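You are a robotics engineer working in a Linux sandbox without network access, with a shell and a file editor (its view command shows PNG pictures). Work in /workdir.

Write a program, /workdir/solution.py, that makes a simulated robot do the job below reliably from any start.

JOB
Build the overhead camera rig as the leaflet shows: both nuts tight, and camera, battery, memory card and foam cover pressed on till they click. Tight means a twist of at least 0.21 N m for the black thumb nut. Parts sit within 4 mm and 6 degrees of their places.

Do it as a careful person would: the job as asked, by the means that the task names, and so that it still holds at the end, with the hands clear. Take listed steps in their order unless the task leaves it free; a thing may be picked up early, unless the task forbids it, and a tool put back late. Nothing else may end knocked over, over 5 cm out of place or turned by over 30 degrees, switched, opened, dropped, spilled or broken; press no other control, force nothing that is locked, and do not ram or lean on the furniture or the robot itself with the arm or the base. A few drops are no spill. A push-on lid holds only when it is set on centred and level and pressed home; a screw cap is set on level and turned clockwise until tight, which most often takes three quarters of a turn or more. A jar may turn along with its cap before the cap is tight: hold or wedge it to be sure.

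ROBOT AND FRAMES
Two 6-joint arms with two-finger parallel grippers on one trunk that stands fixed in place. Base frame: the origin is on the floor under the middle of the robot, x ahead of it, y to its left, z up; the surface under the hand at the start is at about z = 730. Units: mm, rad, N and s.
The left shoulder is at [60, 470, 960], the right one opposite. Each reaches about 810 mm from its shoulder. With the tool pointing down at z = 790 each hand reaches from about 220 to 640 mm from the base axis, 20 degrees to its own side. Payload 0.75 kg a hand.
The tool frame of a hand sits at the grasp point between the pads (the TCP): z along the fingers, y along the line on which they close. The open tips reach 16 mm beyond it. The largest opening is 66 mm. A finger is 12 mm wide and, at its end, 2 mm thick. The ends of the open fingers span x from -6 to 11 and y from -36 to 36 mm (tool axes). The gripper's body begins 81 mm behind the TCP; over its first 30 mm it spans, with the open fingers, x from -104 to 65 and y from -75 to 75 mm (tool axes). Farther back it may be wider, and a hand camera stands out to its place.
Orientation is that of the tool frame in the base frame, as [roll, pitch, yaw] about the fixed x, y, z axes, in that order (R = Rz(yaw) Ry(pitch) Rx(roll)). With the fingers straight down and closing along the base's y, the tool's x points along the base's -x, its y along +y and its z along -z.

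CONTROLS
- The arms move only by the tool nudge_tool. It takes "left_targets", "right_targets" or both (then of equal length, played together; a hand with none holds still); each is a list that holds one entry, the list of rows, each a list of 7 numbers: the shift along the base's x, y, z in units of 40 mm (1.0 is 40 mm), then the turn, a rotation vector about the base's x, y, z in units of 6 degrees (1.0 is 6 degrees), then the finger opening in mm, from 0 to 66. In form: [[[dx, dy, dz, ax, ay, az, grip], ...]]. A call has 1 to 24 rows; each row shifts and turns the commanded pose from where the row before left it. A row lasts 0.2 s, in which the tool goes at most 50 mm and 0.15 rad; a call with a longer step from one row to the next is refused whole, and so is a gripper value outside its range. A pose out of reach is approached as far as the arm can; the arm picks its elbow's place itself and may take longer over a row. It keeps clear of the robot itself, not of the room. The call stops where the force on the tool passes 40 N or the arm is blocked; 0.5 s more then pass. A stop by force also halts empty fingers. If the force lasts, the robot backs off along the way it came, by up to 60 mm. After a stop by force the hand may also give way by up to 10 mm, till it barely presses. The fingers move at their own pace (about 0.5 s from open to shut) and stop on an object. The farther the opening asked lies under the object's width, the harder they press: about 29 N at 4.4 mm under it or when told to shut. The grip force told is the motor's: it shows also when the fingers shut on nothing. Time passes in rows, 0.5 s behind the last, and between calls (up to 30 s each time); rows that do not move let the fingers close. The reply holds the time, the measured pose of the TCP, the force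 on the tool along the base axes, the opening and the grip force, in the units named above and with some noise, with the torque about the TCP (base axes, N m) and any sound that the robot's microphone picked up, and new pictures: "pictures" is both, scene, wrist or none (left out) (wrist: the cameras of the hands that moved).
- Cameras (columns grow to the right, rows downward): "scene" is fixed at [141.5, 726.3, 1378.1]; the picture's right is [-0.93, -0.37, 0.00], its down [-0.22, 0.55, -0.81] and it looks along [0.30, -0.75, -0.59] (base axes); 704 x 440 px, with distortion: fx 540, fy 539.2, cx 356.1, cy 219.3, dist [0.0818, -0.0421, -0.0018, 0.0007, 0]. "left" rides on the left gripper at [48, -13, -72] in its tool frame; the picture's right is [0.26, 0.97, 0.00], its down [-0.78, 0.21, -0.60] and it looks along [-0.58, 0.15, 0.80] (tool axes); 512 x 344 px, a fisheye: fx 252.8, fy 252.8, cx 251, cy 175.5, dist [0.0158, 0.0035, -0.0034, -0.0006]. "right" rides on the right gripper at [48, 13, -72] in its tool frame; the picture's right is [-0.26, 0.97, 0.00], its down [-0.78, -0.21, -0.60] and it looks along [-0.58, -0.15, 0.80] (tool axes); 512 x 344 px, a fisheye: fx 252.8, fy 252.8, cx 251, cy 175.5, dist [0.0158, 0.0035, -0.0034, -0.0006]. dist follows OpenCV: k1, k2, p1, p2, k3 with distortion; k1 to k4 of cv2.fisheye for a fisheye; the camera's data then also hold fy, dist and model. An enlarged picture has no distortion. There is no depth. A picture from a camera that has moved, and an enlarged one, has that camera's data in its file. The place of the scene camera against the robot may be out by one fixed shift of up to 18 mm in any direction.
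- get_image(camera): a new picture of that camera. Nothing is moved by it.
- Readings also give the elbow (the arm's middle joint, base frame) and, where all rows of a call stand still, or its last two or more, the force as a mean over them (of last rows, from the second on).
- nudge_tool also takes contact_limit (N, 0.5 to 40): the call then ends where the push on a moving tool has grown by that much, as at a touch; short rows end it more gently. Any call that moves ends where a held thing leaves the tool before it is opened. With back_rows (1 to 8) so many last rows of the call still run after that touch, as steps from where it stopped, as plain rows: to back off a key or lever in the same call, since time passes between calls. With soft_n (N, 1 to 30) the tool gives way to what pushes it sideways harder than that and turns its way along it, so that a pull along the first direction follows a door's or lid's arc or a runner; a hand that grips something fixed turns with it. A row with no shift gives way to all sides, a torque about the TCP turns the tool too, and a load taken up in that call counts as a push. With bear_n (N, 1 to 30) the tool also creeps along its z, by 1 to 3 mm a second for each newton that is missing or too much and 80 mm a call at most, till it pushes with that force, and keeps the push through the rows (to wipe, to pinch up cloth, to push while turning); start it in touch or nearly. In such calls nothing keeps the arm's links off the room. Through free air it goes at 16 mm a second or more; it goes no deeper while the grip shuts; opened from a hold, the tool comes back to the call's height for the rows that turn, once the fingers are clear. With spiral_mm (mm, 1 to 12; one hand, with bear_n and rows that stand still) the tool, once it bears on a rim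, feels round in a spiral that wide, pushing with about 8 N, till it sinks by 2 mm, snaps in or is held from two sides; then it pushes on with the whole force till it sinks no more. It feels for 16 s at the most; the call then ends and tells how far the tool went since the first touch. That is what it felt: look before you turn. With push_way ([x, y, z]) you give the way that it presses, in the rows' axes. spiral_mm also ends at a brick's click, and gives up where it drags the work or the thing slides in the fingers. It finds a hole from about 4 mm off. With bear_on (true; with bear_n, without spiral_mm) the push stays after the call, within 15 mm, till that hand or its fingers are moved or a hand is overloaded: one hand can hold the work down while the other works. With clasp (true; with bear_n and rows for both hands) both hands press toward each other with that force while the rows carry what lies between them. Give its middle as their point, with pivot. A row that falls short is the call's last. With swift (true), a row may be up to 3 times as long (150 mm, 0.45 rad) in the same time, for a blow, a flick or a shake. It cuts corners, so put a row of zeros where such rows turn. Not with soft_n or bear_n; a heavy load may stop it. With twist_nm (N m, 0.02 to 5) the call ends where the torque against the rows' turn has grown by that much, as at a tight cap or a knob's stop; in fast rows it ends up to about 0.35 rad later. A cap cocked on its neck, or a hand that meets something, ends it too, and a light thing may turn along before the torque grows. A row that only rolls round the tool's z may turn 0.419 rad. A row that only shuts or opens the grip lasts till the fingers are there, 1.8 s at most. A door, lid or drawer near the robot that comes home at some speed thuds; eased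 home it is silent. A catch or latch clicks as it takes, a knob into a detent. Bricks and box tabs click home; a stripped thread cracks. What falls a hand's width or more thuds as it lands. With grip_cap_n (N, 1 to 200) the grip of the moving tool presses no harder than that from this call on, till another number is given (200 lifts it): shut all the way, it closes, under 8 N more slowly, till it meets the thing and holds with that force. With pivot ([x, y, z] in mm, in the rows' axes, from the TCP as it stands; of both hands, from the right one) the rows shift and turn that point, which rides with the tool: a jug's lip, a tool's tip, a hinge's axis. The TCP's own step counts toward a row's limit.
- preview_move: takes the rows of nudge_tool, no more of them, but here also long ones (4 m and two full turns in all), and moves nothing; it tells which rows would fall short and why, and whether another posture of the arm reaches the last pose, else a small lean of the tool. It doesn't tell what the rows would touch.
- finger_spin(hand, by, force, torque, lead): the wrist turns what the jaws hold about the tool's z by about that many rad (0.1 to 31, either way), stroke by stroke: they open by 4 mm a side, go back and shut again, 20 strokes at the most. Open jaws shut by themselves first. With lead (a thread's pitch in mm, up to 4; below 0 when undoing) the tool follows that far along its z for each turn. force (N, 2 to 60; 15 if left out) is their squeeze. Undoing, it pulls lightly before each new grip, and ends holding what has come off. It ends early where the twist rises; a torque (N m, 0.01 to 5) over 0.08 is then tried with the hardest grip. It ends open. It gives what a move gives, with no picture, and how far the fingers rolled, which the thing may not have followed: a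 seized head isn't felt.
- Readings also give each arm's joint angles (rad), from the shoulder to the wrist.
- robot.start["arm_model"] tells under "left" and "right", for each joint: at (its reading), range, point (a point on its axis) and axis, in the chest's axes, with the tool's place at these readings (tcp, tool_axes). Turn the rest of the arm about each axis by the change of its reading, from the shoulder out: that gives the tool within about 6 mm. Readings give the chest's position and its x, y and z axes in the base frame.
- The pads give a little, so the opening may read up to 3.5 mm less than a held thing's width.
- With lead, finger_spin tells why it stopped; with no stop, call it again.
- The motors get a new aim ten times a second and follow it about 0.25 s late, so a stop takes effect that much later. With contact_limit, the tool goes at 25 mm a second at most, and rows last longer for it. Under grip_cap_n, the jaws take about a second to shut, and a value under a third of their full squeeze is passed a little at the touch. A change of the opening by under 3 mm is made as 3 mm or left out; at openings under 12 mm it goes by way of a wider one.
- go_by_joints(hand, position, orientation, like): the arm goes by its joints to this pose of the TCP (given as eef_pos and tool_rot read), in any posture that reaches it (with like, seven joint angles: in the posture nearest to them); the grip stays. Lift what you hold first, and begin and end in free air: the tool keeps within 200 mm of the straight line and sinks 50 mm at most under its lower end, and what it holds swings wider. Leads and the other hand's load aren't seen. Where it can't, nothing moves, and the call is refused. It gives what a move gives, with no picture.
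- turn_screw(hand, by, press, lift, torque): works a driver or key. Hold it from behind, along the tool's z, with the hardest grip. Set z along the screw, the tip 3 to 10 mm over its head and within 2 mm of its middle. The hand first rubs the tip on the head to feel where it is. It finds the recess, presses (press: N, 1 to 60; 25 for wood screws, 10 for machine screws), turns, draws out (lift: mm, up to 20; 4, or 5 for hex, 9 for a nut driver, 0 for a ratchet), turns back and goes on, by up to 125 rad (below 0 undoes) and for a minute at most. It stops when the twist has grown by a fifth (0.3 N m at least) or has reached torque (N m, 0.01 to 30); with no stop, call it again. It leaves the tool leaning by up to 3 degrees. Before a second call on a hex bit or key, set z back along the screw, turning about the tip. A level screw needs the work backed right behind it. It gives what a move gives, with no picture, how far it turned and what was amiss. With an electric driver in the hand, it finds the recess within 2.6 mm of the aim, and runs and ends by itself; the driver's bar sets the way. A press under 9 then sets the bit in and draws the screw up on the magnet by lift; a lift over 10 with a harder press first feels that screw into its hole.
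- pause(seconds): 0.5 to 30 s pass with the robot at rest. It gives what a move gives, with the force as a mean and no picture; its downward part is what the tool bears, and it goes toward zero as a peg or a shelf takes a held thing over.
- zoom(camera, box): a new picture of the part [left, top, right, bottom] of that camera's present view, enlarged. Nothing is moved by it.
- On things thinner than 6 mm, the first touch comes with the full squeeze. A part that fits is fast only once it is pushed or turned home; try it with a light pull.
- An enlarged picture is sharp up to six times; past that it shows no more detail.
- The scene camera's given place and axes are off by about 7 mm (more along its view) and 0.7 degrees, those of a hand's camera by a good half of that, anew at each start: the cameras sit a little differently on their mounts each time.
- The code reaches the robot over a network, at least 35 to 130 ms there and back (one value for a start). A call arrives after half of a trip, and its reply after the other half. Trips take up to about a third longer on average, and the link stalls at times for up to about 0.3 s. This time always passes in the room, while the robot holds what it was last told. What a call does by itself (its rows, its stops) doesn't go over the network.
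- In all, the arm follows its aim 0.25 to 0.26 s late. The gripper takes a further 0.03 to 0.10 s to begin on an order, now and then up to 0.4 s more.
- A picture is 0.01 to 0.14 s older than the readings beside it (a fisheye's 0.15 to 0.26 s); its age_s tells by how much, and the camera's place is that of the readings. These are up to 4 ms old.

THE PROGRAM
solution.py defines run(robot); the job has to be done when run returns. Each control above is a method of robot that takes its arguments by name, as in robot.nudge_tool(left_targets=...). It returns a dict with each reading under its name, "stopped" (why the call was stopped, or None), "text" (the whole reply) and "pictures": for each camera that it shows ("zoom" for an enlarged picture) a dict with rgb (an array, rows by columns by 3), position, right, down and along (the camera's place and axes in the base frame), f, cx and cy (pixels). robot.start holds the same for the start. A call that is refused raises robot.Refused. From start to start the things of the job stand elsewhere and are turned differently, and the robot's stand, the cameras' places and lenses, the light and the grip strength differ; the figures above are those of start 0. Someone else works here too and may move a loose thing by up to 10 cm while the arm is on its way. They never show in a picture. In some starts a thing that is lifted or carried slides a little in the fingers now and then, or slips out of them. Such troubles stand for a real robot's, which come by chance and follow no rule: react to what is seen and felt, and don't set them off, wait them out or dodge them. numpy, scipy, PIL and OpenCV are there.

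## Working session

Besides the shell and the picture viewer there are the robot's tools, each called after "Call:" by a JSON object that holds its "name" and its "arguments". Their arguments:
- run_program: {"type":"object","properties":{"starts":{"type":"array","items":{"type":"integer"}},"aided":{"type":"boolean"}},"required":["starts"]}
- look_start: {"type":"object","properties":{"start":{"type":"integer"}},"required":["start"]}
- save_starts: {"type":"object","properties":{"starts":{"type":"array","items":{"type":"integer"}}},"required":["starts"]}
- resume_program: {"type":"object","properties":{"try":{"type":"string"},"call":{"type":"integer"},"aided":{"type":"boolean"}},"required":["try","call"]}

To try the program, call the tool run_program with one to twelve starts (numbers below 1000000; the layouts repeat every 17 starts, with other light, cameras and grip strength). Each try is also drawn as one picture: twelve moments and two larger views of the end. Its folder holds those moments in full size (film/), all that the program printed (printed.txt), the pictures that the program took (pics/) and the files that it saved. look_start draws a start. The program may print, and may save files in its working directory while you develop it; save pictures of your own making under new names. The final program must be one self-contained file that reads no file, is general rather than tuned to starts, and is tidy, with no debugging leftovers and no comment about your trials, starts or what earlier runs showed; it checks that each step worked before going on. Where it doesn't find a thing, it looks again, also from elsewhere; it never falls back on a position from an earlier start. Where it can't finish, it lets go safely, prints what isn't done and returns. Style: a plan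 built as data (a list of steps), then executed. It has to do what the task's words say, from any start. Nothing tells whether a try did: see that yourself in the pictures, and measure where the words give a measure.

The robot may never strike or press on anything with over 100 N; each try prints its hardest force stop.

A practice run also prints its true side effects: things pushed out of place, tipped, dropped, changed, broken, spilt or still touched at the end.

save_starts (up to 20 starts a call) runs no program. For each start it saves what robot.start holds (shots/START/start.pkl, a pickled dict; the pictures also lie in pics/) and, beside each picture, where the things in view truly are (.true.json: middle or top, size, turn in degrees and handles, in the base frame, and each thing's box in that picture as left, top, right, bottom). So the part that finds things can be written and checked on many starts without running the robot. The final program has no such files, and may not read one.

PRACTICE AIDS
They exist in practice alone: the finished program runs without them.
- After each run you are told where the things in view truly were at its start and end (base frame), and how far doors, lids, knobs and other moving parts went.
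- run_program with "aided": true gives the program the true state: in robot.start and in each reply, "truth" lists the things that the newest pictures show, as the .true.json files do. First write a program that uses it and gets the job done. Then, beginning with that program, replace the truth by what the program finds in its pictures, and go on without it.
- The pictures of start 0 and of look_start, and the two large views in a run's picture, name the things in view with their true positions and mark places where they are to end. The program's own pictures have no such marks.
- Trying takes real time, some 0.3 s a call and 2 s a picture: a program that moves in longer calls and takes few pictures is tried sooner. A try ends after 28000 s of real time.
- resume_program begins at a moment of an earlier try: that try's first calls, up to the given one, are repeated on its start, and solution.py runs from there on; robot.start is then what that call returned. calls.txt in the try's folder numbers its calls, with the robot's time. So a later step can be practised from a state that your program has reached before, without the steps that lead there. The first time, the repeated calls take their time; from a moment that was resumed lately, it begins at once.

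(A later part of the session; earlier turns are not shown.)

```bash
cd /workdir && cat src/f_hand.py src/g_cell.py src/h_look.py
```

```text
# ---------------------------------------------------------------- the arms

UPPER_ARM, FOREARM, TOOL = np.array([59.55, 0, 300.0]), 300.0, 199.7
STRAIGHT = np.arctan2(UPPER_ARM[0], UPPER_ARM[2])
LOWEST = np.array([-3.0, -1.7, STRAIGHT + 0.12, -2.98, -1.7, -2.98])
HIGHEST = np.array([3.0, 1.15, 2.95, 2.98, 1.95, 2.98])
PLAY = np.array([2.5, 12.5, 7.0, 2.0, 2.5, 2.5]) / 1000
STIFFNESS = np.array([90, 320, 265, 50, 110, 10]) * 1000.0
SLACK = np.array([0.8, 1.2, 1.2, 2.0, 2.0, 2.0]) / 1000
STILL = np.array([0.4, 0.4, 0.6, 1.5, 1.2, 3.0]) / 1000
WIDEST = 66.0

# Sections of a finger (z, x from, x to, inner and outer y beyond half the opening) and the gripper's body.
FINGER = ((-77, -20, 20, 7, 27), (-54, -28, 27, 7, 27), (-32, -19.5, 18.5, 4.5, 24.5), (-8, -10.5, 13.5, 2.2, 13.2),
          (16, -2, 9.5, -0.1, 1.9))
GRIPPER = [span(-22, 22, -79, 79, -106, -75), span(-38, 34, -60, 60, -108, -92), span(-40, 20, -35, 35, -142, -104),
           span(-108, -38, -30, 30, -145, -97), span(-34, 34, -34, 34, -230, -140)]
UPPER_BLOCKS = np.array([span(-45, 95, -55, 55, 90, 345)])
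FORE_BLOCKS = np.array([span(-42, 42, -45, 45, -30, 310)])


def finger_rings(sections, opening, side):
    rings = np.array([[(x1, opening / 2 + outer, z), (x0, opening / 2 + outer, z), (x0, opening / 2 + inner, z),
                       (x1, opening / 2 + inner, z)] for z, x0, x1, inner, outer in sections])
    return rings if side > 0 else (rings * (1, -1, 1))[:, ::-1]


def finger_blocks(opening, thicker=0.0):
    sections = np.array(FINGER) + thicker * np.array([0, -1, 1, -0.5, 1])
    sections[-1, 0] += thicker
    return np.array([np.r_[a, b] for side in SIDES
                     for rings in [finger_rings(sections, opening, side)] for a, b in zip(rings, rings[1:])])


def finger_shape(opening):
    """The outline of the fingers' ends."""
    sections = ((-25, -15.9, 16.27, 4.2, 20.4), (16, -1.34, 8.69, -0.1, 1.62))
    return Shape(*[list(rings) + [np.tile(rings[-1].mean(0), (4, 1))]
                   for rings in (finger_rings(sections, opening, side) for side in SIDES)], spacing=0.5)


def joint_frames(shoulder, q):
    """The frames of the six joints and of the tool, for one set of angles or for many."""
    a = np.moveaxis(np.degrees(q), -1, 0)
    steps = (pose(shoulder) @ turn('z', a[0]), turn('y', a[1]), pose(UPPER_ARM) @ turn('y', a[2]),
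             shift(z=FOREARM) @ turn('z', a[3]), turn('y', a[4]), turn('z', a[5]), shift(z=TOOL))
    return list(itertools.accumulate(steps, np.matmul))


def joint_effect(frames, point):
    """How a point that rides on the tool shifts and turns with each joint."""
    axes = np.array([T[:3, i] for T, i in zip(frames, (2, 1, 1, 2, 1, 2))])
    return np.r_[np.cross(axes, point - np.array([T[:3, 3] for T in frames[:6]])).T, axes.T]


def camera_pose(view):
    return pose(view['position'], Rotation.from_matrix(np.array([view['right'], view['down'], view['along']]).T).as_matrix())


def wrapped(angles):
    return (angles + np.pi) % (2 * np.pi) - np.pi


def solve(shoulder, T):
    """Joint angles for tool poses, with the wrist bent either way: shape (..., 2, 6). Out of reach, the arm is straight."""
    wrist = T[..., :3, 3] - TOOL * T[..., :3, 2] - shoulder
    upper = norm(UPPER_ARM)
    bend = np.arccos(np.clip(((wrist ** 2).sum(-1) - upper ** 2 - FOREARM ** 2) / (2 * upper * FOREARM), -1, 1))
    waist = np.arctan2(wrist[..., 1], wrist[..., 0])
    lift = (np.arctan2(np.hypot(wrist[..., 0], wrist[..., 1]), wrist[..., 2])
            - np.arctan2(FOREARM * np.sin(bend), upper + FOREARM * np.cos(bend)))
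    M = turn('y', -np.degrees(lift + bend)) @ turn('z', -np.degrees(waist)) @ T
    q = np.stack([waist, lift - STRAIGHT, bend + STRAIGHT, np.arctan2(M[..., 1, 2], M[..., 0, 2]),
                  np.arccos(np.clip(M[..., 2, 2], -1, 1)), np.arctan2(M[..., 2, 1], -M[..., 2, 0])], -1)
    return np.stack([q, wrapped(q * (1, 1, 1, 1, -1, 1) + (0, 0, 0, np.pi, 0, np.pi))], -2)


def nearest(both, q):
    """Of the two solutions the one nearer to q, continued past the half turn if that is nearer."""
    both = q + wrapped(both - q)
    second = np.abs(both[..., 1, :] - q).sum(-1) < np.abs(both[..., 0, :] - q).sum(-1)
    return np.where(second[..., None], both[..., 1, :], both[..., 0, :])


def strain(q):
    """How awkward each posture is: infinite where it is out of reach or too near a singular one."""
    bend, wrist = np.maximum(q[..., 2] - STRAIGHT, 0.01), np.maximum(np.abs(q[..., 4]), 0.01)
    room = np.minimum(q - LOWEST, HIGHEST - q)
    cost = 0.5 * (0.5 / bend) ** 3 + 0.5 * (0.35 / wrist) ** 2 + 0.5 * np.exp(-np.abs(room) / 0.12).sum(-1)
    return np.where((bend > 0.27) & (wrist > 0.18) & (room > 0).all(-1), cost + 0.05 * np.abs(q[..., 3]), np.inf)


def apart(a, b):
    """Roughly how far, in mm, the arm moves between two postures."""
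    return norm((a - b) * (500, 500, 400, 160, 220, 110), -1)


class Hand:
    """An arm. Joint angles are those that the motors read; the true ones differ by estimated offsets."""

    parent = None

    def __init__(self, belief, side, start):
        self.belief, self.side, self.sign = belief, side, 1 if side == 'left' else -1
        self.shoulder = np.array([60.0, 470 * self.sign, 960])
        self.slot = belief.add(self, 15)
        self.errors, self.bearings = np.zeros(15), 0
        belief.P[self.slot, self.slot] = np.diag(np.r_[[0.035] * 6, SLACK, [2.5] * 3] ** 2)
        self.q = None
        self.read(start)
        self.aim, self.grip = self.pose_read, WIDEST
        self.way, self.bias, self.adrift = np.zeros(6), np.zeros(6), True
        self.holds, self.hold, self.way_out = None, None, []
        view = start['pictures'][side]
        self.optics = view['f'], np.array([view['cx'], view['cy']]), np.array(view['dist'])
        self.view_size = np.array(view['rgb'].shape[1::-1])
        self.mount = inv(self.pose_read) @ camera_pose(view)
        self.camera = Frame(belief, self, self.mount)
        self.camera.doubt(3.5, 0.4)
        self.body = np.array(GRIPPER + [block(25, 30, -97, -71, 53, -13 * self.sign)])

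    def read(self, reply):
        self.pose_read = pose(reply[self.side + '_eef_pos'],
                              Rotation.from_euler('xyz', reply[self.side + '_tool_rot']).as_matrix())
        self.opening, self.squeeze = reply[self.side + '_gripper_width'], reply[self.side + '_grip_force']
        self.force = np.array(reply.get(self.side + '_mean force', reply[self.side + '_ft_force']))
        self.moment = np.array(reply[self.side + '_moment'])
        self.joints = list(reply[self.side + '_joint angles'])
        told = np.delete(self.joints, 2) * np.array([-self.sign, 1, 1, -self.sign, 1, -self.sign])
        q = nearest(solve(self.shoulder, self.pose_read), told)
        q = q if np.abs(q - told).max() < 0.01 else told
        if self.q is not None:
            self.loosen(np.exp(-np.abs(q - self.q).max() / 0.7))
        self.q = q

    def read_view(self, view):
        """A picture's data tell where the arm has settled."""
        self.pose_read = camera_pose(view) @ inv(self.mount)
        q = nearest(solve(self.shoulder, self.pose_read), self.q)
        self.q = q if np.abs(q - self.q).max() < 0.03 else self.q

    def loosen(self, keep):
        """The part of the offsets that goes with the posture fades as the arm moves."""
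        slack, P = np.arange(6, 12) + self.slot.start, self.belief.P
        self.errors[6:12] *= keep
        P[slack] *= keep
        P[:, slack] *= keep
        P[slack, slack] += (1 - keep ** 2) * SLACK ** 2

    def correct(self, step):
        self.errors = self.errors + step

    def frames(self, q):
        return joint_frames(self.shoulder + self.errors[12:], q + self.errors[:6] + self.errors[6:12])

    def angles(self, T):
        """Both sets of joint readings for true tool poses."""
        return solve(self.shoulder + self.errors[12:], T) - self.errors[:6] - self.errors[6:12]

    @property
    def T(self):
        return self.frames(self.q)[-1]

    def effect(self, point):
        J = joint_effect(self.frames(self.q), point)
        return np.c_[J, J, np.eye(6, 3)]

    def blocks_at(self, qs, opening, load=NO_BLOCKS):
        """The arm's blocks, and those of a load given in the tool's frame, at many joint readings."""
        frames = self.frames(np.reshape(qs, (-1, 6)))
        tool = np.concatenate([finger_blocks(opening), self.body, load])
        return np.concatenate([spread_blocks(frames[6], tool), spread_blocks(frames[1], UPPER_BLOCKS),
                               spread_blocks(frames[2], FORE_BLOCKS)], 1)

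    @property
    def load(self):
        return NO_BLOCKS if self.holds is None else carry(self.holds.local, self.holds.kind.blocks)

    @property
    def gripping(self):
        return self.squeeze > 2.5 and self.opening > 0.3 * self.hold.width

    @property
    def blocks(self):
        return self.blocks_at(self.q, self.opening)[0]

    def pixels(self, points):
        """Where points of the camera's frame show in its fisheye picture."""
        f, middle, k = self.optics
        angle = np.arctan2(norm(points[..., :2], -1), points[..., 2])[..., None]
        return middle + f * angle * np.polyval(np.r_[k[::-1], 1], angle ** 2) * unit(points[..., :2])

    def hides(self, kind, local, width):
        """Whether the fingers hide most of a part, held so, from the hand's own camera."""
        view = inv(self.camera.local)
        fingers = carry(view, finger_blocks(width, 1.2))[:, BLOCK_FACES].reshape(-1, 3, 3)
        return hidden(carry(view @ local, kind.shape.points[::9]), fingers).mean() > 0.62

    def sag(self, q):
        """How far the command has to lie from a joint's reading to bear the weight of the arm and of its load."""
        frames = joint_frames(self.shoulder, q)
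        sag = joint_effect(frames, frames[-1][:3, 3])[2] * np.array([0, 36, 28, 20, 20, 0]) / 1e6
        if self.holds is not None:
            kind = self.holds.kind
            sag += kind.weight * joint_effect(frames, carry(frames[-1] @ self.holds.local, kind.shape.centre))[2] / STIFFNESS
        return sag

    def learn(self, before):
        """After a move through free air: take in the part of the joints' lag that neither weight nor friction explains."""
        lag = nearest(solve(self.shoulder, self.aim), self.q) - self.q - self.sag(self.q) - self.bias
        went = (self.q - before) * self.way > STILL
        self.bias = np.clip(self.bias + 0.35 * (lag - np.where(went, PLAY * self.way, np.clip(lag, -PLAY, PLAY))), -0.04, 0.04)

    def command(self, q, push=None):
        """The pose to command so that the joints go to q in spite of sag and friction, and push with a force at a point."""
        angles = q + self.sag(q) + PLAY * self.way + self.bias
        if push is not None:
            angles += push[0] @ joint_effect(self.frames(q), push[1])[:3] / STIFFNESS
        angles[2] = max(angles[2], STRAIGHT + 0.06)
        return joint_frames(self.shoulder, angles)[-1]

    def commands(self, qs, start, push=None):
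        """Poses to command, one a row, that lead the joints from start through qs."""
        aims = []
        for before, q in zip([start, *qs], qs):
            self.way = np.where(np.abs(q - before) > STILL, np.sign(q - before), 0)
            aims.append(self.command(q, push))
        return aims

    def line(self, goal, pace, start=None):
        """Joint readings, one a row, along the straight line to a true tool pose."""
        q = self.q if start is None else start
        T = self.frames(q)[-1]
        d = gap(T, goal)
        count = int(max(norm(d[:3]) / pace, norm(d[3:]) / 0.141)) + 1
        qs = []
        for k in range(1, count + 1):
            q = nearest(self.angles(moved(T, d * k / count)), q)
            qs.append(q)
        return qs

    def sweep(self, start, goal, pace):
        """Joint readings, one a row, along the straight line in joint space."""
        tools = self.frames(np.linspace(start, goal, 6))[-1]
        steps = np.array([gap(a, b) for a, b in zip(tools, tools[1:])])
        count = int(max(5 * norm(steps[:, :3], 1).max() / pace, 5 * norm(steps[:, 3:], 1).max() / 0.135,
                        np.abs(goal - start).max() / 0.2)) + 1
        return list(np.linspace(start, goal, count + 1)[1:])


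# ---------------------------------------------------------------- moving

class Trouble(Exception):
    """Something did not go as planned; the step is to be tried again from a fresh look."""


class Stopped(Trouble):
    """The robot cut a move short."""


class Lost(Exception):
    """The job cannot go on."""


class Robot:
    """The two arms and the things on the table, and the calls that move the arms."""

    def __init__(self, robot):
        self.robot, self.belief = robot, Belief()
        self.hands = [Hand(self.belief, side, robot.start) for side in ('left', 'right')]
        self.left, self.right = self.hands
        self.things, self.clicked = [], False

    def other(self, hand):
        return self.right if hand is self.left else self.left

    def take(self, reply):
        for hand in self.hands:
            hand.read(reply)
        self.clicked |= 'snap' in reply['text'] or 'click' in reply['text']
        return reply

    def play(self, aims, hold=0, **limits):
        """Command the poses of each hand, one a row, and then keep still for some rows."""
        count = max(map(len, aims.values()))
        tracks = {hand: [hand.aim, *poses] for hand, poses in aims.items()}
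        tracks = {hand: track + track[-1:] * (count + 1 - len(track)) for hand, track in tracks.items()}
        rows = []
        for k in range(count):
            steps = np.array([gap(track[k], track[k + 1]) for track in tracks.values()])
            pieces = int(max(norm(steps[:, :3], 1).max() / 49, norm(steps[:, 3:], 1).max() / 0.148)) + 1
            rows += [steps / pieces] * pieces
        rows = np.array(rows + [np.zeros((len(aims), 6))] * hold)
        rows = np.round(rows / np.r_[[40] * 3, [np.radians(6)] * 3], 7)
        for first in range(0, len(rows), 24):
            reply = self.take(self.robot.nudge_tool(**limits, **{
                hand.side + '_targets': [[[*map(float, row), float(hand.grip)] for row in rows[first:first + 24, i]]]
                for i, hand in enumerate(aims)}))
            if reply['stopped']:
                for hand in aims:
                    self.anchor(hand)
                raise Stopped(reply['stopped'])
        for hand, track in tracks.items():
            hand.aim = track[-1]

    def drive(self, paths, hold=1):
        """Long moves through free air: each hand follows its joint readings, one a row."""
        for hand in paths:
            if hand.adrift:
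                self.anchor(hand)
        self.play({hand: hand.commands(qs, hand.q) for hand, qs in paths.items()}, hold)
        for hand, qs in paths.items():
            if norm(gap(hand.T, hand.frames(qs[-1])[-1])[:3]) > 30 or np.abs(hand.q - qs[-1]).max() > 0.3:
                hand.adrift = True
                raise Trouble('the %s arm did not get where it was sent' % hand.side)
            hand.learn(qs[max(len(qs) - 4, 0)])

    def anchor(self, hand):
        """Give the arm an absolute command to stay where it stands, so that its commanded pose is known."""
        hand.way = np.zeros(6)
        hand.aim = hand.command(hand.q)
        try:
            self.take(self.robot.go_by_joints(hand=hand.side, position=hand.aim[:3, 3].tolist(), like=hand.joints,
                                              orientation=Rotation.from_matrix(hand.aim[:3, :3]).as_euler('xyz').tolist()))
            hand.adrift = False
        except self.robot.Refused:
            hand.adrift = True

    def glide(self, goals, pace=15.0, free=True):
        """Short straight moves to true tool poses."""
        before = {hand: hand.q for hand in goals}
        self.play({hand: hand.commands(hand.line(goal, pace), hand.q) for hand, goal in goals.items()})
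        for hand in goals if free else ():
            hand.learn(before[hand])

    def lead(self, hand, start, goals, pace=8.0, push=None, **limits):
        """Command straight moves on from the posture start, whatever holds the hand back; gives the posture aimed at."""
        qs = []
        for goal in goals:
            qs += hand.line(goal, pace, qs[-1] if qs else start)
        self.play({hand: hand.commands(qs, start, push)}, **limits)
        return qs[-1]

    def set_grip(self, hand, opening, rows=2):
        hand.grip = float(np.clip(opening, 0, WIDEST))
        self.play({hand: []}, rows)


# ---------------------------------------------------------------- looking

GOOD_FIT, TWIN_MARGIN = 0.45, 0.06


class Watcher(Robot):
    """Takes pictures with the hands' cameras and fits the things' shapes to them."""

    def add(self, name, kind):
        self.things.append(Thing(self.belief, name, kind))
        return self.things[-1]

    def snap(self, hand, points=None, margin=12):
        """An enlarged picture that holds the given points of the base frame; without points, the widest one."""
        low, high = np.zeros(2), hand.view_size
        if points is not None:
            pixels = np.clip(hand.pixels(carry(inv(hand.camera.T), points)), low, high)
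            low, high = pixels.min(0) - margin, pixels.max(0) + margin
        size = int(np.clip((high - low).max(), 70, hand.view_size[1] - 4))
        left, top = np.clip((low + high - size) / 2, 1, hand.view_size - size - 1).astype(int).tolist()
        view = self.robot.zoom(camera=hand.side, box=[left, top, left + size, top + size])['pictures']['zoom']
        hand.read_view(view)
        return Picture(view)

    def screen(self, picture, hand, thing):
        """Tell the picture what may hide the thing."""
        blocks = [t.blocks for t in self.things if t.known and t is not thing and t.kind is not BOARD]
        blocks += [carry(h.T, finger_blocks(h.opening, 1.2)) for h in self.hands] + [self.other(hand).blocks[8:]]
        blocks = carry(inv(hand.camera.T), np.concatenate(blocks))
        picture.screens = blocks[:, BLOCK_FACES].reshape(-1, 3, 3)
        return blocks

    def accept(self, hand, thing, fit):
        """Take a fit into the belief, the less sharply the farther the belief may still have to move."""
        middle = fit.points.mean(0)
        size = 2.5 * np.sqrt(fit.points.var(0).sum())
        surprise = gap(inv(hand.camera.T) @ thing.T, fit.T)
        J = self.belief.jacobian(hand.camera, thing.centre) if isinstance(thing, Thing) else np.zeros((6, len(self.belief.P)))
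        mm, rad = np.sqrt(np.diag(J @ self.belief.P @ J.T).reshape(2, 3).sum(1))
        ray = np.r_[unit(middle), 0, 0, 0] * norm(middle) * 0.3 / size
        blur = np.outer(ray, ray) + spread_of(pose(fit.T[:3, 3]), 0.12 + 0.02 * norm(surprise[:3]) + 1.5 * mm * rad,
                                              np.degrees(0.2 / size + 0.03 * norm(surprise[3:]) + 1.5 * rad ** 2), middle)
        self.belief.update(thing, hand.camera, fit.T, fit.information, fit.pull, blur)

    def match(self, hand, picture, thing):
        """Fit the thing near where it is believed to be; None if too little of it would show."""
        self.screen(picture, hand, thing)
        prior = inv(hand.camera.T) @ thing.T
        if (len(picture.outline(thing.kind.shape, prior, 60)) < 25
                or (thing is hand.holds and hand.hides(thing.kind, thing.local, hand.hold.width))):
            return None
        spread = self.belief.spread(thing, hand.camera)
        spread += spread_of(prior, 0.4, 0.3, carry(prior, thing.kind.shape.centre))
        fit = picture.fit(thing.kind.shape, prior, 2 * spread)
        off = gap(prior, fit.T)
        return Fit(prior) if len(fit.points) < 20 or off @ np.linalg.solve(spread, off) > 45 else fit

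    def sight(self, hand, picture, thing, enough=GOOD_FIT):
        """True if the thing is seen near where it is believed to be, False if it is missing, None if it would not show."""
        fit = self.match(hand, picture, thing)
        if fit is not None and fit.score > enough:
            self.accept(hand, thing, fit)
        return fit and bool(fit.score > enough)

    def tell_apart(self, hand, picture, thing):
        """Believe a loose thing to lie in a look-alike pose if that fits the picture clearly better."""
        believed, worth = thing.local, []
        for twin in (SAME, *thing.kind.twins) if len(thing.kind.twins) else ():
            thing.local = believed @ twin
            fit = self.match(hand, picture, thing)
            score = fit.score + picture.tab_bonus(thing.kind, fit.T) if fit else 0
            worth.append((score + TWIN_MARGIN * (twin is SAME), thing.local))
        thing.local = max(worth, key=lambda entry: entry[0], default=(0, believed))[1]
        if thing.local[:3, :3].ravel() @ believed[:3, :3].ravel() < 2:
            thing.put(None, thing.local, 2, 2)

    def look(self, hand, things, points=None, also=()):
        """Take a picture of the things, or of the given points, and sight each of them in it."""
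        if points is None:
            points = np.concatenate([thing.blocks.reshape(-1, 3) for thing in things])
        picture = self.snap(hand, points)
        for thing in also:
            self.sight(hand, picture, thing)
        return [self.sight(hand, picture, thing) for thing in things]

    def check_mount(self, hand):
        """Find how the camera sits on the gripper from a picture of the fingers."""
        shape = finger_shape(hand.opening)
        picture = self.snap(hand, carry(hand.T, shape.corners), 25)
        fit = picture.fit(shape, inv(hand.camera.local), 2 * self.belief.spread(hand, hand.camera))
        if fit.score > GOOD_FIT:
            self.accept(hand, hand, fit)
        return fit.score > GOOD_FIT
```

```bash
cd /workdir && cat src/i_route.py src/j_find.py
```

```text
# ---------------------------------------------------------------- getting about

TABLE_Z, BOARD_Z = 730.0, 742.0
ROOM = np.array([span(-500, 1500, -1200, 1200, 600, TABLE_Z)]
                + [block(150, 150, 700, 900, 60, s * 470) for s in SIDES] + [span(-300, 175, -390, 390, 700, 852)])
UNSEEN = np.array([span(230, 850, -620, 560, 700, 975)])
# In the board's frame: what stands round it (the leaflet, the cupboard and the cloth).
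ROUND_BOARD = np.array([np.r_[rect(190, 440, -12, 345), rect(60, 440, 310, 410)], span(-260, 700, -900, -660, -12, 1200),
                        span(60, 300, 400, 640, -12, 45)])
TRAVEL_ROOM = (22.0, 11.0)


class Traveller(Watcher):
    """Finds ways round the things, and places to look from."""

    def __init__(self, robot):
        super().__init__(robot)
        self.board = self.add('board', BOARD)
        self.board.put(None, shift(490, 0, BOARD_Z), (80, 80, 1.5), (0.15, 0.15, 3))
        self.surveyed = False
        self.chance = np.random.default_rng(1)

    def obstacles(self, without=(), arm=None):
        """The blocks of the room and of the things not held, and those of one arm with its load."""
        blocks = [ROOM, carry(self.board.T, ROUND_BOARD) if self.surveyed else UNSEEN]
        blocks += [t.blocks for t in self.things
                   if t.known and t not in without and not any(t is hand.holds for hand in self.hands)]
        if arm is not None:
            blocks.append(arm.blocks_at(arm.q, arm.opening, arm.load if arm.holds not in without else NO_BLOCKS)[0])
        return np.concatenate(blocks)

    def waypoint(self, hand, ends, tree):
        """A random posture to head for: one high over the table, or one that backs off from a posture of the tree."""
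        chance = self.chance
        if chance.random() < 0.4:
            q = ends[0] + chance.random() * (ends[1] - ends[0]) + chance.normal((0, -0.5, 0.15, 0, 0, 0), 0.3)
        else:
            q = tree[chance.integers(len(tree))]
            T = hand.frames(q)[-1] @ shift(z=-chance.uniform(0, 80))
            inward = chance.uniform(-0.05, 0.25) * (hand.shoulder - T[:3, 3])
            q = nearest(hand.angles(moved(T, chance.normal(np.r_[inward + (0, 0, 40), 0, 0, 0], [40] * 3 + [0.2] * 3))), q)
        return np.clip(q, LOWEST, HIGHEST)

    def connect(self, hand, ends, advance):
        """Grow a tree of postures from each end till they meet; gives the chain from one end to the other."""
        trees, parents = [[q] for q in ends], [[None], [None]]

        def grow(side, target):
            k = int(np.argmin(apart(np.array(trees[side]), target)))
            q = advance(trees[side][k], target)
            if q is target or apart(q, trees[side][k]) > 5:
                trees[side].append(q)
                parents[side].append(k)
                return q

        def branch(side):
            k = len(trees[side]) - 1
            while k is not None:
                yield trees[side][k]
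                k = parents[side][k]

        for side in (0, 1) * 350:
            q = grow(side, self.waypoint(hand, ends, trees[side]))
            if q is not None and grow(1 - side, q) is q:
                return list(branch(0))[::-1] + list(branch(1))[1:]
        return None

    def shorten(self, chain, advance):
        """Cut the corners of a chain of postures where there is room."""
        for _ in range(25 if len(chain) > 2 else 0):
            i, j = sorted(self.chance.choice(len(chain) - 1, 2, replace=False))
            a, b = (chain[k] + self.chance.random() * (chain[k + 1] - chain[k]) for k in (i, j))
            if advance(a, b) is b:
                chain = chain[:i + 1] + [a, b] + chain[j + 1:]
        kept = [0]
        while kept[-1] < len(chain) - 1:
            k = kept[-1]
            kept.append(next((j for j in range(len(chain) - 1, k + 1, -1) if advance(chain[k], chain[j]) is chain[j]), k + 1))
        return [chain[k] for k in kept]

    def route(self, hand, goal):
        """Joint readings, one a row, of a free way to the goal, the slower the tighter it is; None if none is found.
        A load stays over the table."""
        fixed, ends = self.obstacles(arm=self.other(hand)), np.array([hand.q, goal])
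        opening = hand.opening if hand.holds else max(hand.opening, hand.grip)
        table_edge = self.board.T[0, 3] - BOARD.size[0] / 2

        def room(qs):
            inward = hand.frames(qs)[-1][:, 0, 3] - table_edge
            return np.minimum(clearance(hand.blocks_at(qs, opening, hand.load), fixed), inward if hand.holds else FAR)

        def advance(a, b):
            """How far the arm gets on the straight way from a to b."""
            qs = np.linspace(a, b, int(apart(a, b) / 15) + 2)
            for k in range(1, len(qs), 16):
                wanted = (at_ends + margin / 200 * apart(qs[k:k + 16, None], ends)).min(1)
                free = room(qs[k:k + 16]) >= np.minimum(wanted, margin)
                if not free.all():
                    return qs[k - 1 + np.argmin(free)]
            return b

        at_ends = np.minimum(0.7 * room(ends), room(ends) - 1)
        for margin in TRAVEL_ROOM:
            chain = [hand.q, goal] if advance(hand.q, goal) is goal else self.connect(hand, ends, advance)
            if chain is not None:
                chain, pace = self.shorten(chain, advance), margin * (1.5 if hand.holds else 2)
                qs = [q for a, b in zip(chain, chain[1:]) for q in hand.sweep(a, b, pace)]
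                return qs[:-1] + [0.3 * ([hand.q] + qs)[-2] + 0.7 * goal, goal]
        return None

    def travel(self, hand, goal, later=()):
        """Go to a posture, after the other arm has made way for it, and for the later ones, if it has to."""
        other = self.other(hand)
        crowded = clearance(hand.blocks_at([goal, *later], WIDEST, hand.load), other.blocks).min() < 22
        if crowded and not other.holds:
            self.park(other)
        path = self.route(hand, goal)
        if path is None and not other.holds:
            self.park(other)
            path = self.route(hand, goal)
        if path is None:
            raise Trouble('no free way for the %s arm' % hand.side)
        self.drive({hand: path})

    def park(self, hand):
        goal = hand.angles(shift(270, 400 * hand.sign, 1090) @ DOWN)[0]
        if apart(hand.q, goal) > 60:
            path = self.route(hand, goal)
            if path is None:
                raise Trouble('no free way to park the %s arm' % hand.side)
            self.drive({hand: path}, hold=0)

    def viewpoint(self, hand, target, distance, wish, ignore=(), avoid=NO_BLOCKS):
        """A posture from which the hand's camera has a clear view of the target from about that distance.
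        wish gives a cost for camera poses; the ignored things may be in the view's way."""
        around, down, roll, far = (a.ravel() for a in np.meshgrid(
            np.arange(-180, 180, 20), (8, 20, 35, 50, 65, 80), np.arange(-180, 180, 30), (0.85, 1, 1.25, 1.6, 2.1)))
        cameras = (pose(target) @ turn('z', around) @ turn('y', 90 + down) @ shift(z=-distance * far)
                   @ turn('z', roll) @ turn('x', -10))
        qs = hand.angles(cameras @ inv(hand.camera.local))
        cost = strain(qs) + apart(qs, hand.q) / 500 + (wish(cameras) + 3 * np.abs(np.log(far)))[:, None]
        order = np.argsort(cost, None)[:min(np.isfinite(cost).sum(), 900)]
        fixed = np.concatenate([self.obstacles(arm=self.other(hand) if self.other(hand).holds else None), avoid])
        screens = [t.blocks for t in self.things if t.known and t not in ignore and t.kind is not BOARD]
        screens = np.concatenate(screens + [self.other(hand).blocks if self.other(hand).holds else NO_BLOCKS])
        probes = target + np.array([(0, 0, 0), (9, 0, 5), (-9, 0, 5), (0, 9, 5), (0, -9, 5)])
        for first in range(0, len(order), 30):
            chunk = order[first:first + 30]
            room = clearance(hand.blocks_at(qs.reshape(-1, 6)[chunk], WIDEST, hand.load), fixed)
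            for k in chunk[room > 25]:
                seen_from = inv(cameras[k // 2])
                if not hidden(carry(seen_from, probes), carry(seen_from, screens)[:, BLOCK_FACES].reshape(-1, 3, 3)).any():
                    return qs.reshape(-1, 6)[k]
        return None


def facing(direction, weight=3.0):
    """A wish for cameras that look in this direction."""
    return lambda cameras: weight * norm(cameras[:, :3, 2] - unit(direction), 1)


# ---------------------------------------------------------------- finding things

HALF_BOARD = BOARD.size[:2] / 2
BRIDGE_ON_BOARD = shift(-95, 0, 14)
SEARCHED = np.array([span(-200, 270, -520, 520, -12, 40)])
SURE_FIT, CLEAR_FIT = 0.55, 0.65
# For the left hand, and mirrored for the right: a place on the board, the way to look at it, and from how far.
BEARINGS = [((0, 0), (1, -0.5, -2), 380), ((40, 0), (0, -1, -1.5), 380), ((-50, 0), (0, 0, -1), 400),
            ((0, 40), (1, 0, -1), 380), ((60, -40), (0.5, -0.5, -1), 420), ((-40, 0), (0.5, 0.3, -1), 340)]
SURVEY = [((20, 100), (1, 0, -1), 400), ((-110, 200), (0, 0, -1), 330), ((20, 330), (0.5, 0, -1), 330)]
SEARCH_SPOTS = np.array([(x, y) for y in (380, -380, 190, -190, 0) for x in (-110, 80)], float)


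def laid(kind, T):
    """A pose on the board's plane let down on the board, on the table or across the edge; and whether it is level."""
    centre, corners = carry(T, kind.shape.centre)[:2], carry(T, kind.blocks).reshape(-1, 3)
    i = np.argmax(np.abs(centre) - HALF_BOARD)
    outward = np.eye(3)[i] * np.sign(centre[i])
    beyond = corners[corners[:, 2] < corners[:, 2].min() + 2] @ outward - HALF_BOARD[i]
    over = abs(centre[i]) - HALF_BOARD[i]
    if over < 0:
        return T, over < -8
    if beyond.min() > 0:
        return shift(z=TABLE_Z - BOARD_Z) @ T, beyond.min() > 4
    edge = pose(outward * HALF_BOARD[i])
    tip = rotation(np.cross((0, 0, 1), outward) * np.arcsin((BOARD_Z - TABLE_Z) / max(beyond.max(), 30)))
    return edge @ pose(R=tip) @ inv(edge) @ T, False


class Finder(Traveller):
    """Searches pictures for things whose places are not known."""

    def __init__(self, robot):
        super().__init__(robot)
        self.bridge, self.foot = [self.add(name, kind) for name, kind in LOOSE][:2]

    def lay(self, thing, T, mm):
        """Believe that the thing lies within so many mm of this pose on the board's plane."""
        T, level = laid(thing.kind, T)
        T = self.board.T @ T
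        thing.put(None, T, (mm, mm, 0.4 if level else 5), (0.25, 0.25, mm) if level else (6, 6, mm),
                  axes=SAME, about=carry(T, thing.kind.shape.centre))

    def patches(self, hand, picture, thing):
        """How well each pixel has the thing's colour, and which pixels show the table where nothing known stands."""
        view = inv(hand.camera.T) @ self.board.T
        free = ~picture.cover(self.screen(picture, hand, thing), 3)
        if self.surveyed:
            free &= picture.cover(carry(view, SEARCHED)) & ~picture.cover(carry(view, ROUND_BOARD[::2]))
        return picture.tint(thing.kind.colour) * free, free

    def guesses(self, hand, picture, thing, rests):
        """Poses on the board's plane at which the thing's outline fits a patch of its colour, the best first."""
        kind, view = thing.kind, inv(hand.camera.T) @ self.board.T
        eye, tint = inv(view), self.patches(hand, picture, thing)[0]

        def under(pixel, T):
            ray = eye[:3, :3] @ picture.rays(pixel)
            centre = carry(laid(kind, T)[0], kind.shape.centre)
            return shift(*(eye[:3, 3] + ray * (centre[2] - eye[2, 3]) / min(ray[2], -0.1) - centre)[:2]) @ T

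        scale = picture.f * -eye[2, 2] / eye[2, 3]
        density = cv2.GaussianBlur(cv2.resize(tint, None, fx=0.25, fy=0.25, interpolation=cv2.INTER_AREA),
                                   (0, 0), max(scale * np.sort(kind.size)[1] / 13, 1))
        peaks = np.argwhere((density > 0.25) & (density >= cv2.dilate(density, np.ones((7, 7)))))
        peaks = peaks[np.argsort(-density[peaks[:, 0], peaks[:, 1]])[:5], ::-1] * 4.0 + 1.5
        found = []
        for peak, rest in itertools.product(peaks, rests):
            period = 360 / len(kind.alike) if abs(rest[2, 2]) > 0.9 else 360
            count = int(period / 360 * 0.6 * scale * norm((rest[:3, :3] @ kind.size)[:2])) + 1
            for yaw in np.arange(count) * period / count:
                T = under(peak, under(peak, turn('z', yaw) @ rest))
                for score, seen in picture.slide(kind.shape, view @ laid(kind, T)[0], scale * (0.3 * kind.size.max() + 5), 1):
                    found.append((score, under(picture.project(carry(seen, kind.shape.centre)), T)))
        best = []
        for score, T in sorted(found, key=lambda guess: -guess[0]):
            if len(best) < 6 and score > 0.25 and all(norm(gap(T, other) * (1, 1, 1, 30, 30, 30)) > 12 for other in best):
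                best.append(T)
        return best

    def judge(self, hand, picture, thing, guesses):
        """Fit the thing from each guess: how well its edges, its silhouette and its colour agree, the guess and the fit,
        the best first."""
        shape, (tint, free) = thing.kind.shape, self.patches(hand, picture, thing)
        judged = []
        for T, start in guesses:
            self.lay(thing, T, 6)
            prior, spread = inv(hand.camera.T) @ thing.T, self.belief.spread(thing, hand.camera)
            fit = picture.settle(shape, prior if start is None else start, prior, spread, 8)
            fit = picture.polish(shape, fit, prior, spread) if fit.score > 0.35 else fit
            inner = picture.cover(carry(fit.T, shape.triangles))
            near, far = (cv2.dilate(inner.astype(np.uint8), None, iterations=n) > 0 for n in (3, 8))
            shown = (inner & free).sum() / (inner.sum() + 1) * picture.inside(picture.project(carry(fit.T, shape.points))).mean()
            if shown > 0.6 and len(fit.points):
                rim = picture.sample(cv2.erode(np.float32(inner), None, iterations=2), picture.project(fit.points)) < 0.9
                colour = tint[inner & free].mean() - tint[far & ~near].mean()
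                bonus = picture.tab_bonus(thing.kind, fit.T) - TWIN_MARGIN * (T[2, 2] < 0.9)
                judged.append((np.average(fit.matches, weights=1 + 2 * rim) + 0.3 * (colour + shown - 1.7) + bonus, T, fit))
        return sorted(judged, key=lambda entry: -entry[0])

    def search(self, hand, picture, thing, tumbled):
        """Look for the thing all over a wide picture, and make sure of it in an enlarged one."""
        rests = thing.kind.rests if tumbled else thing.kind.rests[:1]
        judged = self.judge(hand, picture, thing, [(T, None) for T in self.guesses(hand, picture, thing, rests)])
        if not judged or judged[0][0] < SURE_FIT - 0.1:
            return False
        place = judged[0][2].T
        close = self.snap(hand, carry(hand.camera.T @ place, thing.kind.shape.corners))
        guesses = [(T, fit.T) for worth, T, fit in judged[:4] if worth > judged[0][0] - 0.2]
        judged = self.judge(hand, close, thing, guesses + [guesses[0] @ twin for twin in thing.kind.twins])
        if not judged or judged[0][0] < (SURE_FIT if hand.bearings else CLEAR_FIT):
            return False
        self.lay(thing, judged[0][1], 60)
        self.accept(hand, thing, judged[0][2])
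        thing.known, thing.sightings = True, thing.sightings + 1
        return True

    def lay_out_kit(self):
        """The bridge's props tell where the board is, and the board where to look for the racks."""
        T = upright(self.bridge.T) @ inv(BRIDGE_ON_BOARD)
        self.board.put(None, shift(z=BOARD_Z - T[2, 3]) @ T, (4, 4, 0.3), (0.1, 0.1, 1))
        self.board.known = self.surveyed = True
        for name, kind, place, contents in RACKS:
            rack = self.add(name, kind)
            rack.put(self.board, self.board.T @ place, (5, 5, 0.3), (0.2, 0.2, 2))
            rack.known = True
            for part_name, part_kind, slot in contents:
                part = self.add(part_name, part_kind)
                part.put(rack, rack.T @ slot, (0.6, 0.6, 0.5), (0.8, 0.8, 1.5))
                part.known = True

    def overview(self, hand, spot, direction, distance):
        """A wide picture of a spot on the board, given as for the left hand; None if there is no place to take it from."""
        mirror = np.array([1, hand.sign, 1])
        q = self.viewpoint(hand, carry(self.board.T, (*spot, 0) * mirror), distance, facing(direction * mirror), self.things)
        if q is not None:
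            self.travel(hand, q)
            return self.snap(hand)

    def take_bearings(self, hand, *view):
        """Learn how the arm's readings are off from a picture of the bridge and the foot, if they fit it clearly."""
        picture, seen = self.overview(hand, *view), False
        for thing in (self.bridge, self.foot) if picture else ():
            if thing.known:
                seen |= bool(self.sight(hand, picture, thing, CLEAR_FIT))
            elif thing is self.bridge or self.surveyed:
                seen |= self.search(hand, picture, thing, False)
            if self.bridge.known and not self.surveyed:
                self.lay_out_kit()
        hand.bearings += seen and self.foot.known

    def scan(self, hand, *view, tumbled=False):
        """Take a wide picture of a place: sight the known things in it, and search it for the others."""
        picture, absent = self.overview(hand, *view), set()
        if picture is None:
            return
        for thing in sorted(self.things, key=lambda thing: thing not in (self.bridge, self.foot)):
            if thing.known and not any(thing.rides_on(h) for h in self.hands):
                thing.sightings += bool(self.sight(hand, picture, thing, SURE_FIT))
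        for thing in self.things:
            if not (thing.known or thing.kind in absent or self.search(hand, picture, thing, tumbled or thing.kind is FOAM)):
                absent.add(thing.kind)

    def survey(self):
        """Calibrate the arms on the big parts, and find everything else."""
        for hand in self.hands:
            self.set_grip(hand, 24, 3)
            self.check_mount(hand)
            hand.grip = WIDEST
        for view, hand in itertools.product(BEARINGS, self.hands):
            if hand.bearings < 2:
                self.take_bearings(hand, *view)
        if not all(hand.bearings for hand in self.hands):
            raise Trouble('the bridge and the foot do not show clearly')
        for view, hand in itertools.product(SURVEY, self.hands):
            self.scan(hand, *view)
        for thing in self.things:
            if thing.kind.colour == 'brown' and not thing.sightings:
                thing.known = False
        for thing in self.things:
            self.find(thing)

    def find(self, thing):
        """Search for a thing from ever other places, first round where it was last believed to be."""
        last = carry(inv(self.board.T), thing.centre)[:2] if thing.sightings else None
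        for tumbled in (thing.sightings > 0, True, True):
            spots = sorted(SEARCH_SPOTS, key=lambda spot: 0 if last is None else norm(spot - last))
            for x, y in ([] if last is None else [np.clip(last, -HALF_BOARD, HALF_BOARD)] * 2) + spots:
                if thing.known:
                    return
                hand = self.left if y > 0 else self.right
                hand = self.other(hand) if hand.holds else hand
                direction = (*self.chance.uniform(-0.5, 0.5, 2) + (0.4, -0.3), -1)
                self.scan(hand, (x, y * hand.sign), direction, 300, tumbled=tumbled)
        if not thing.known:
            raise Lost('the %s is nowhere to be seen' % thing.name)
```

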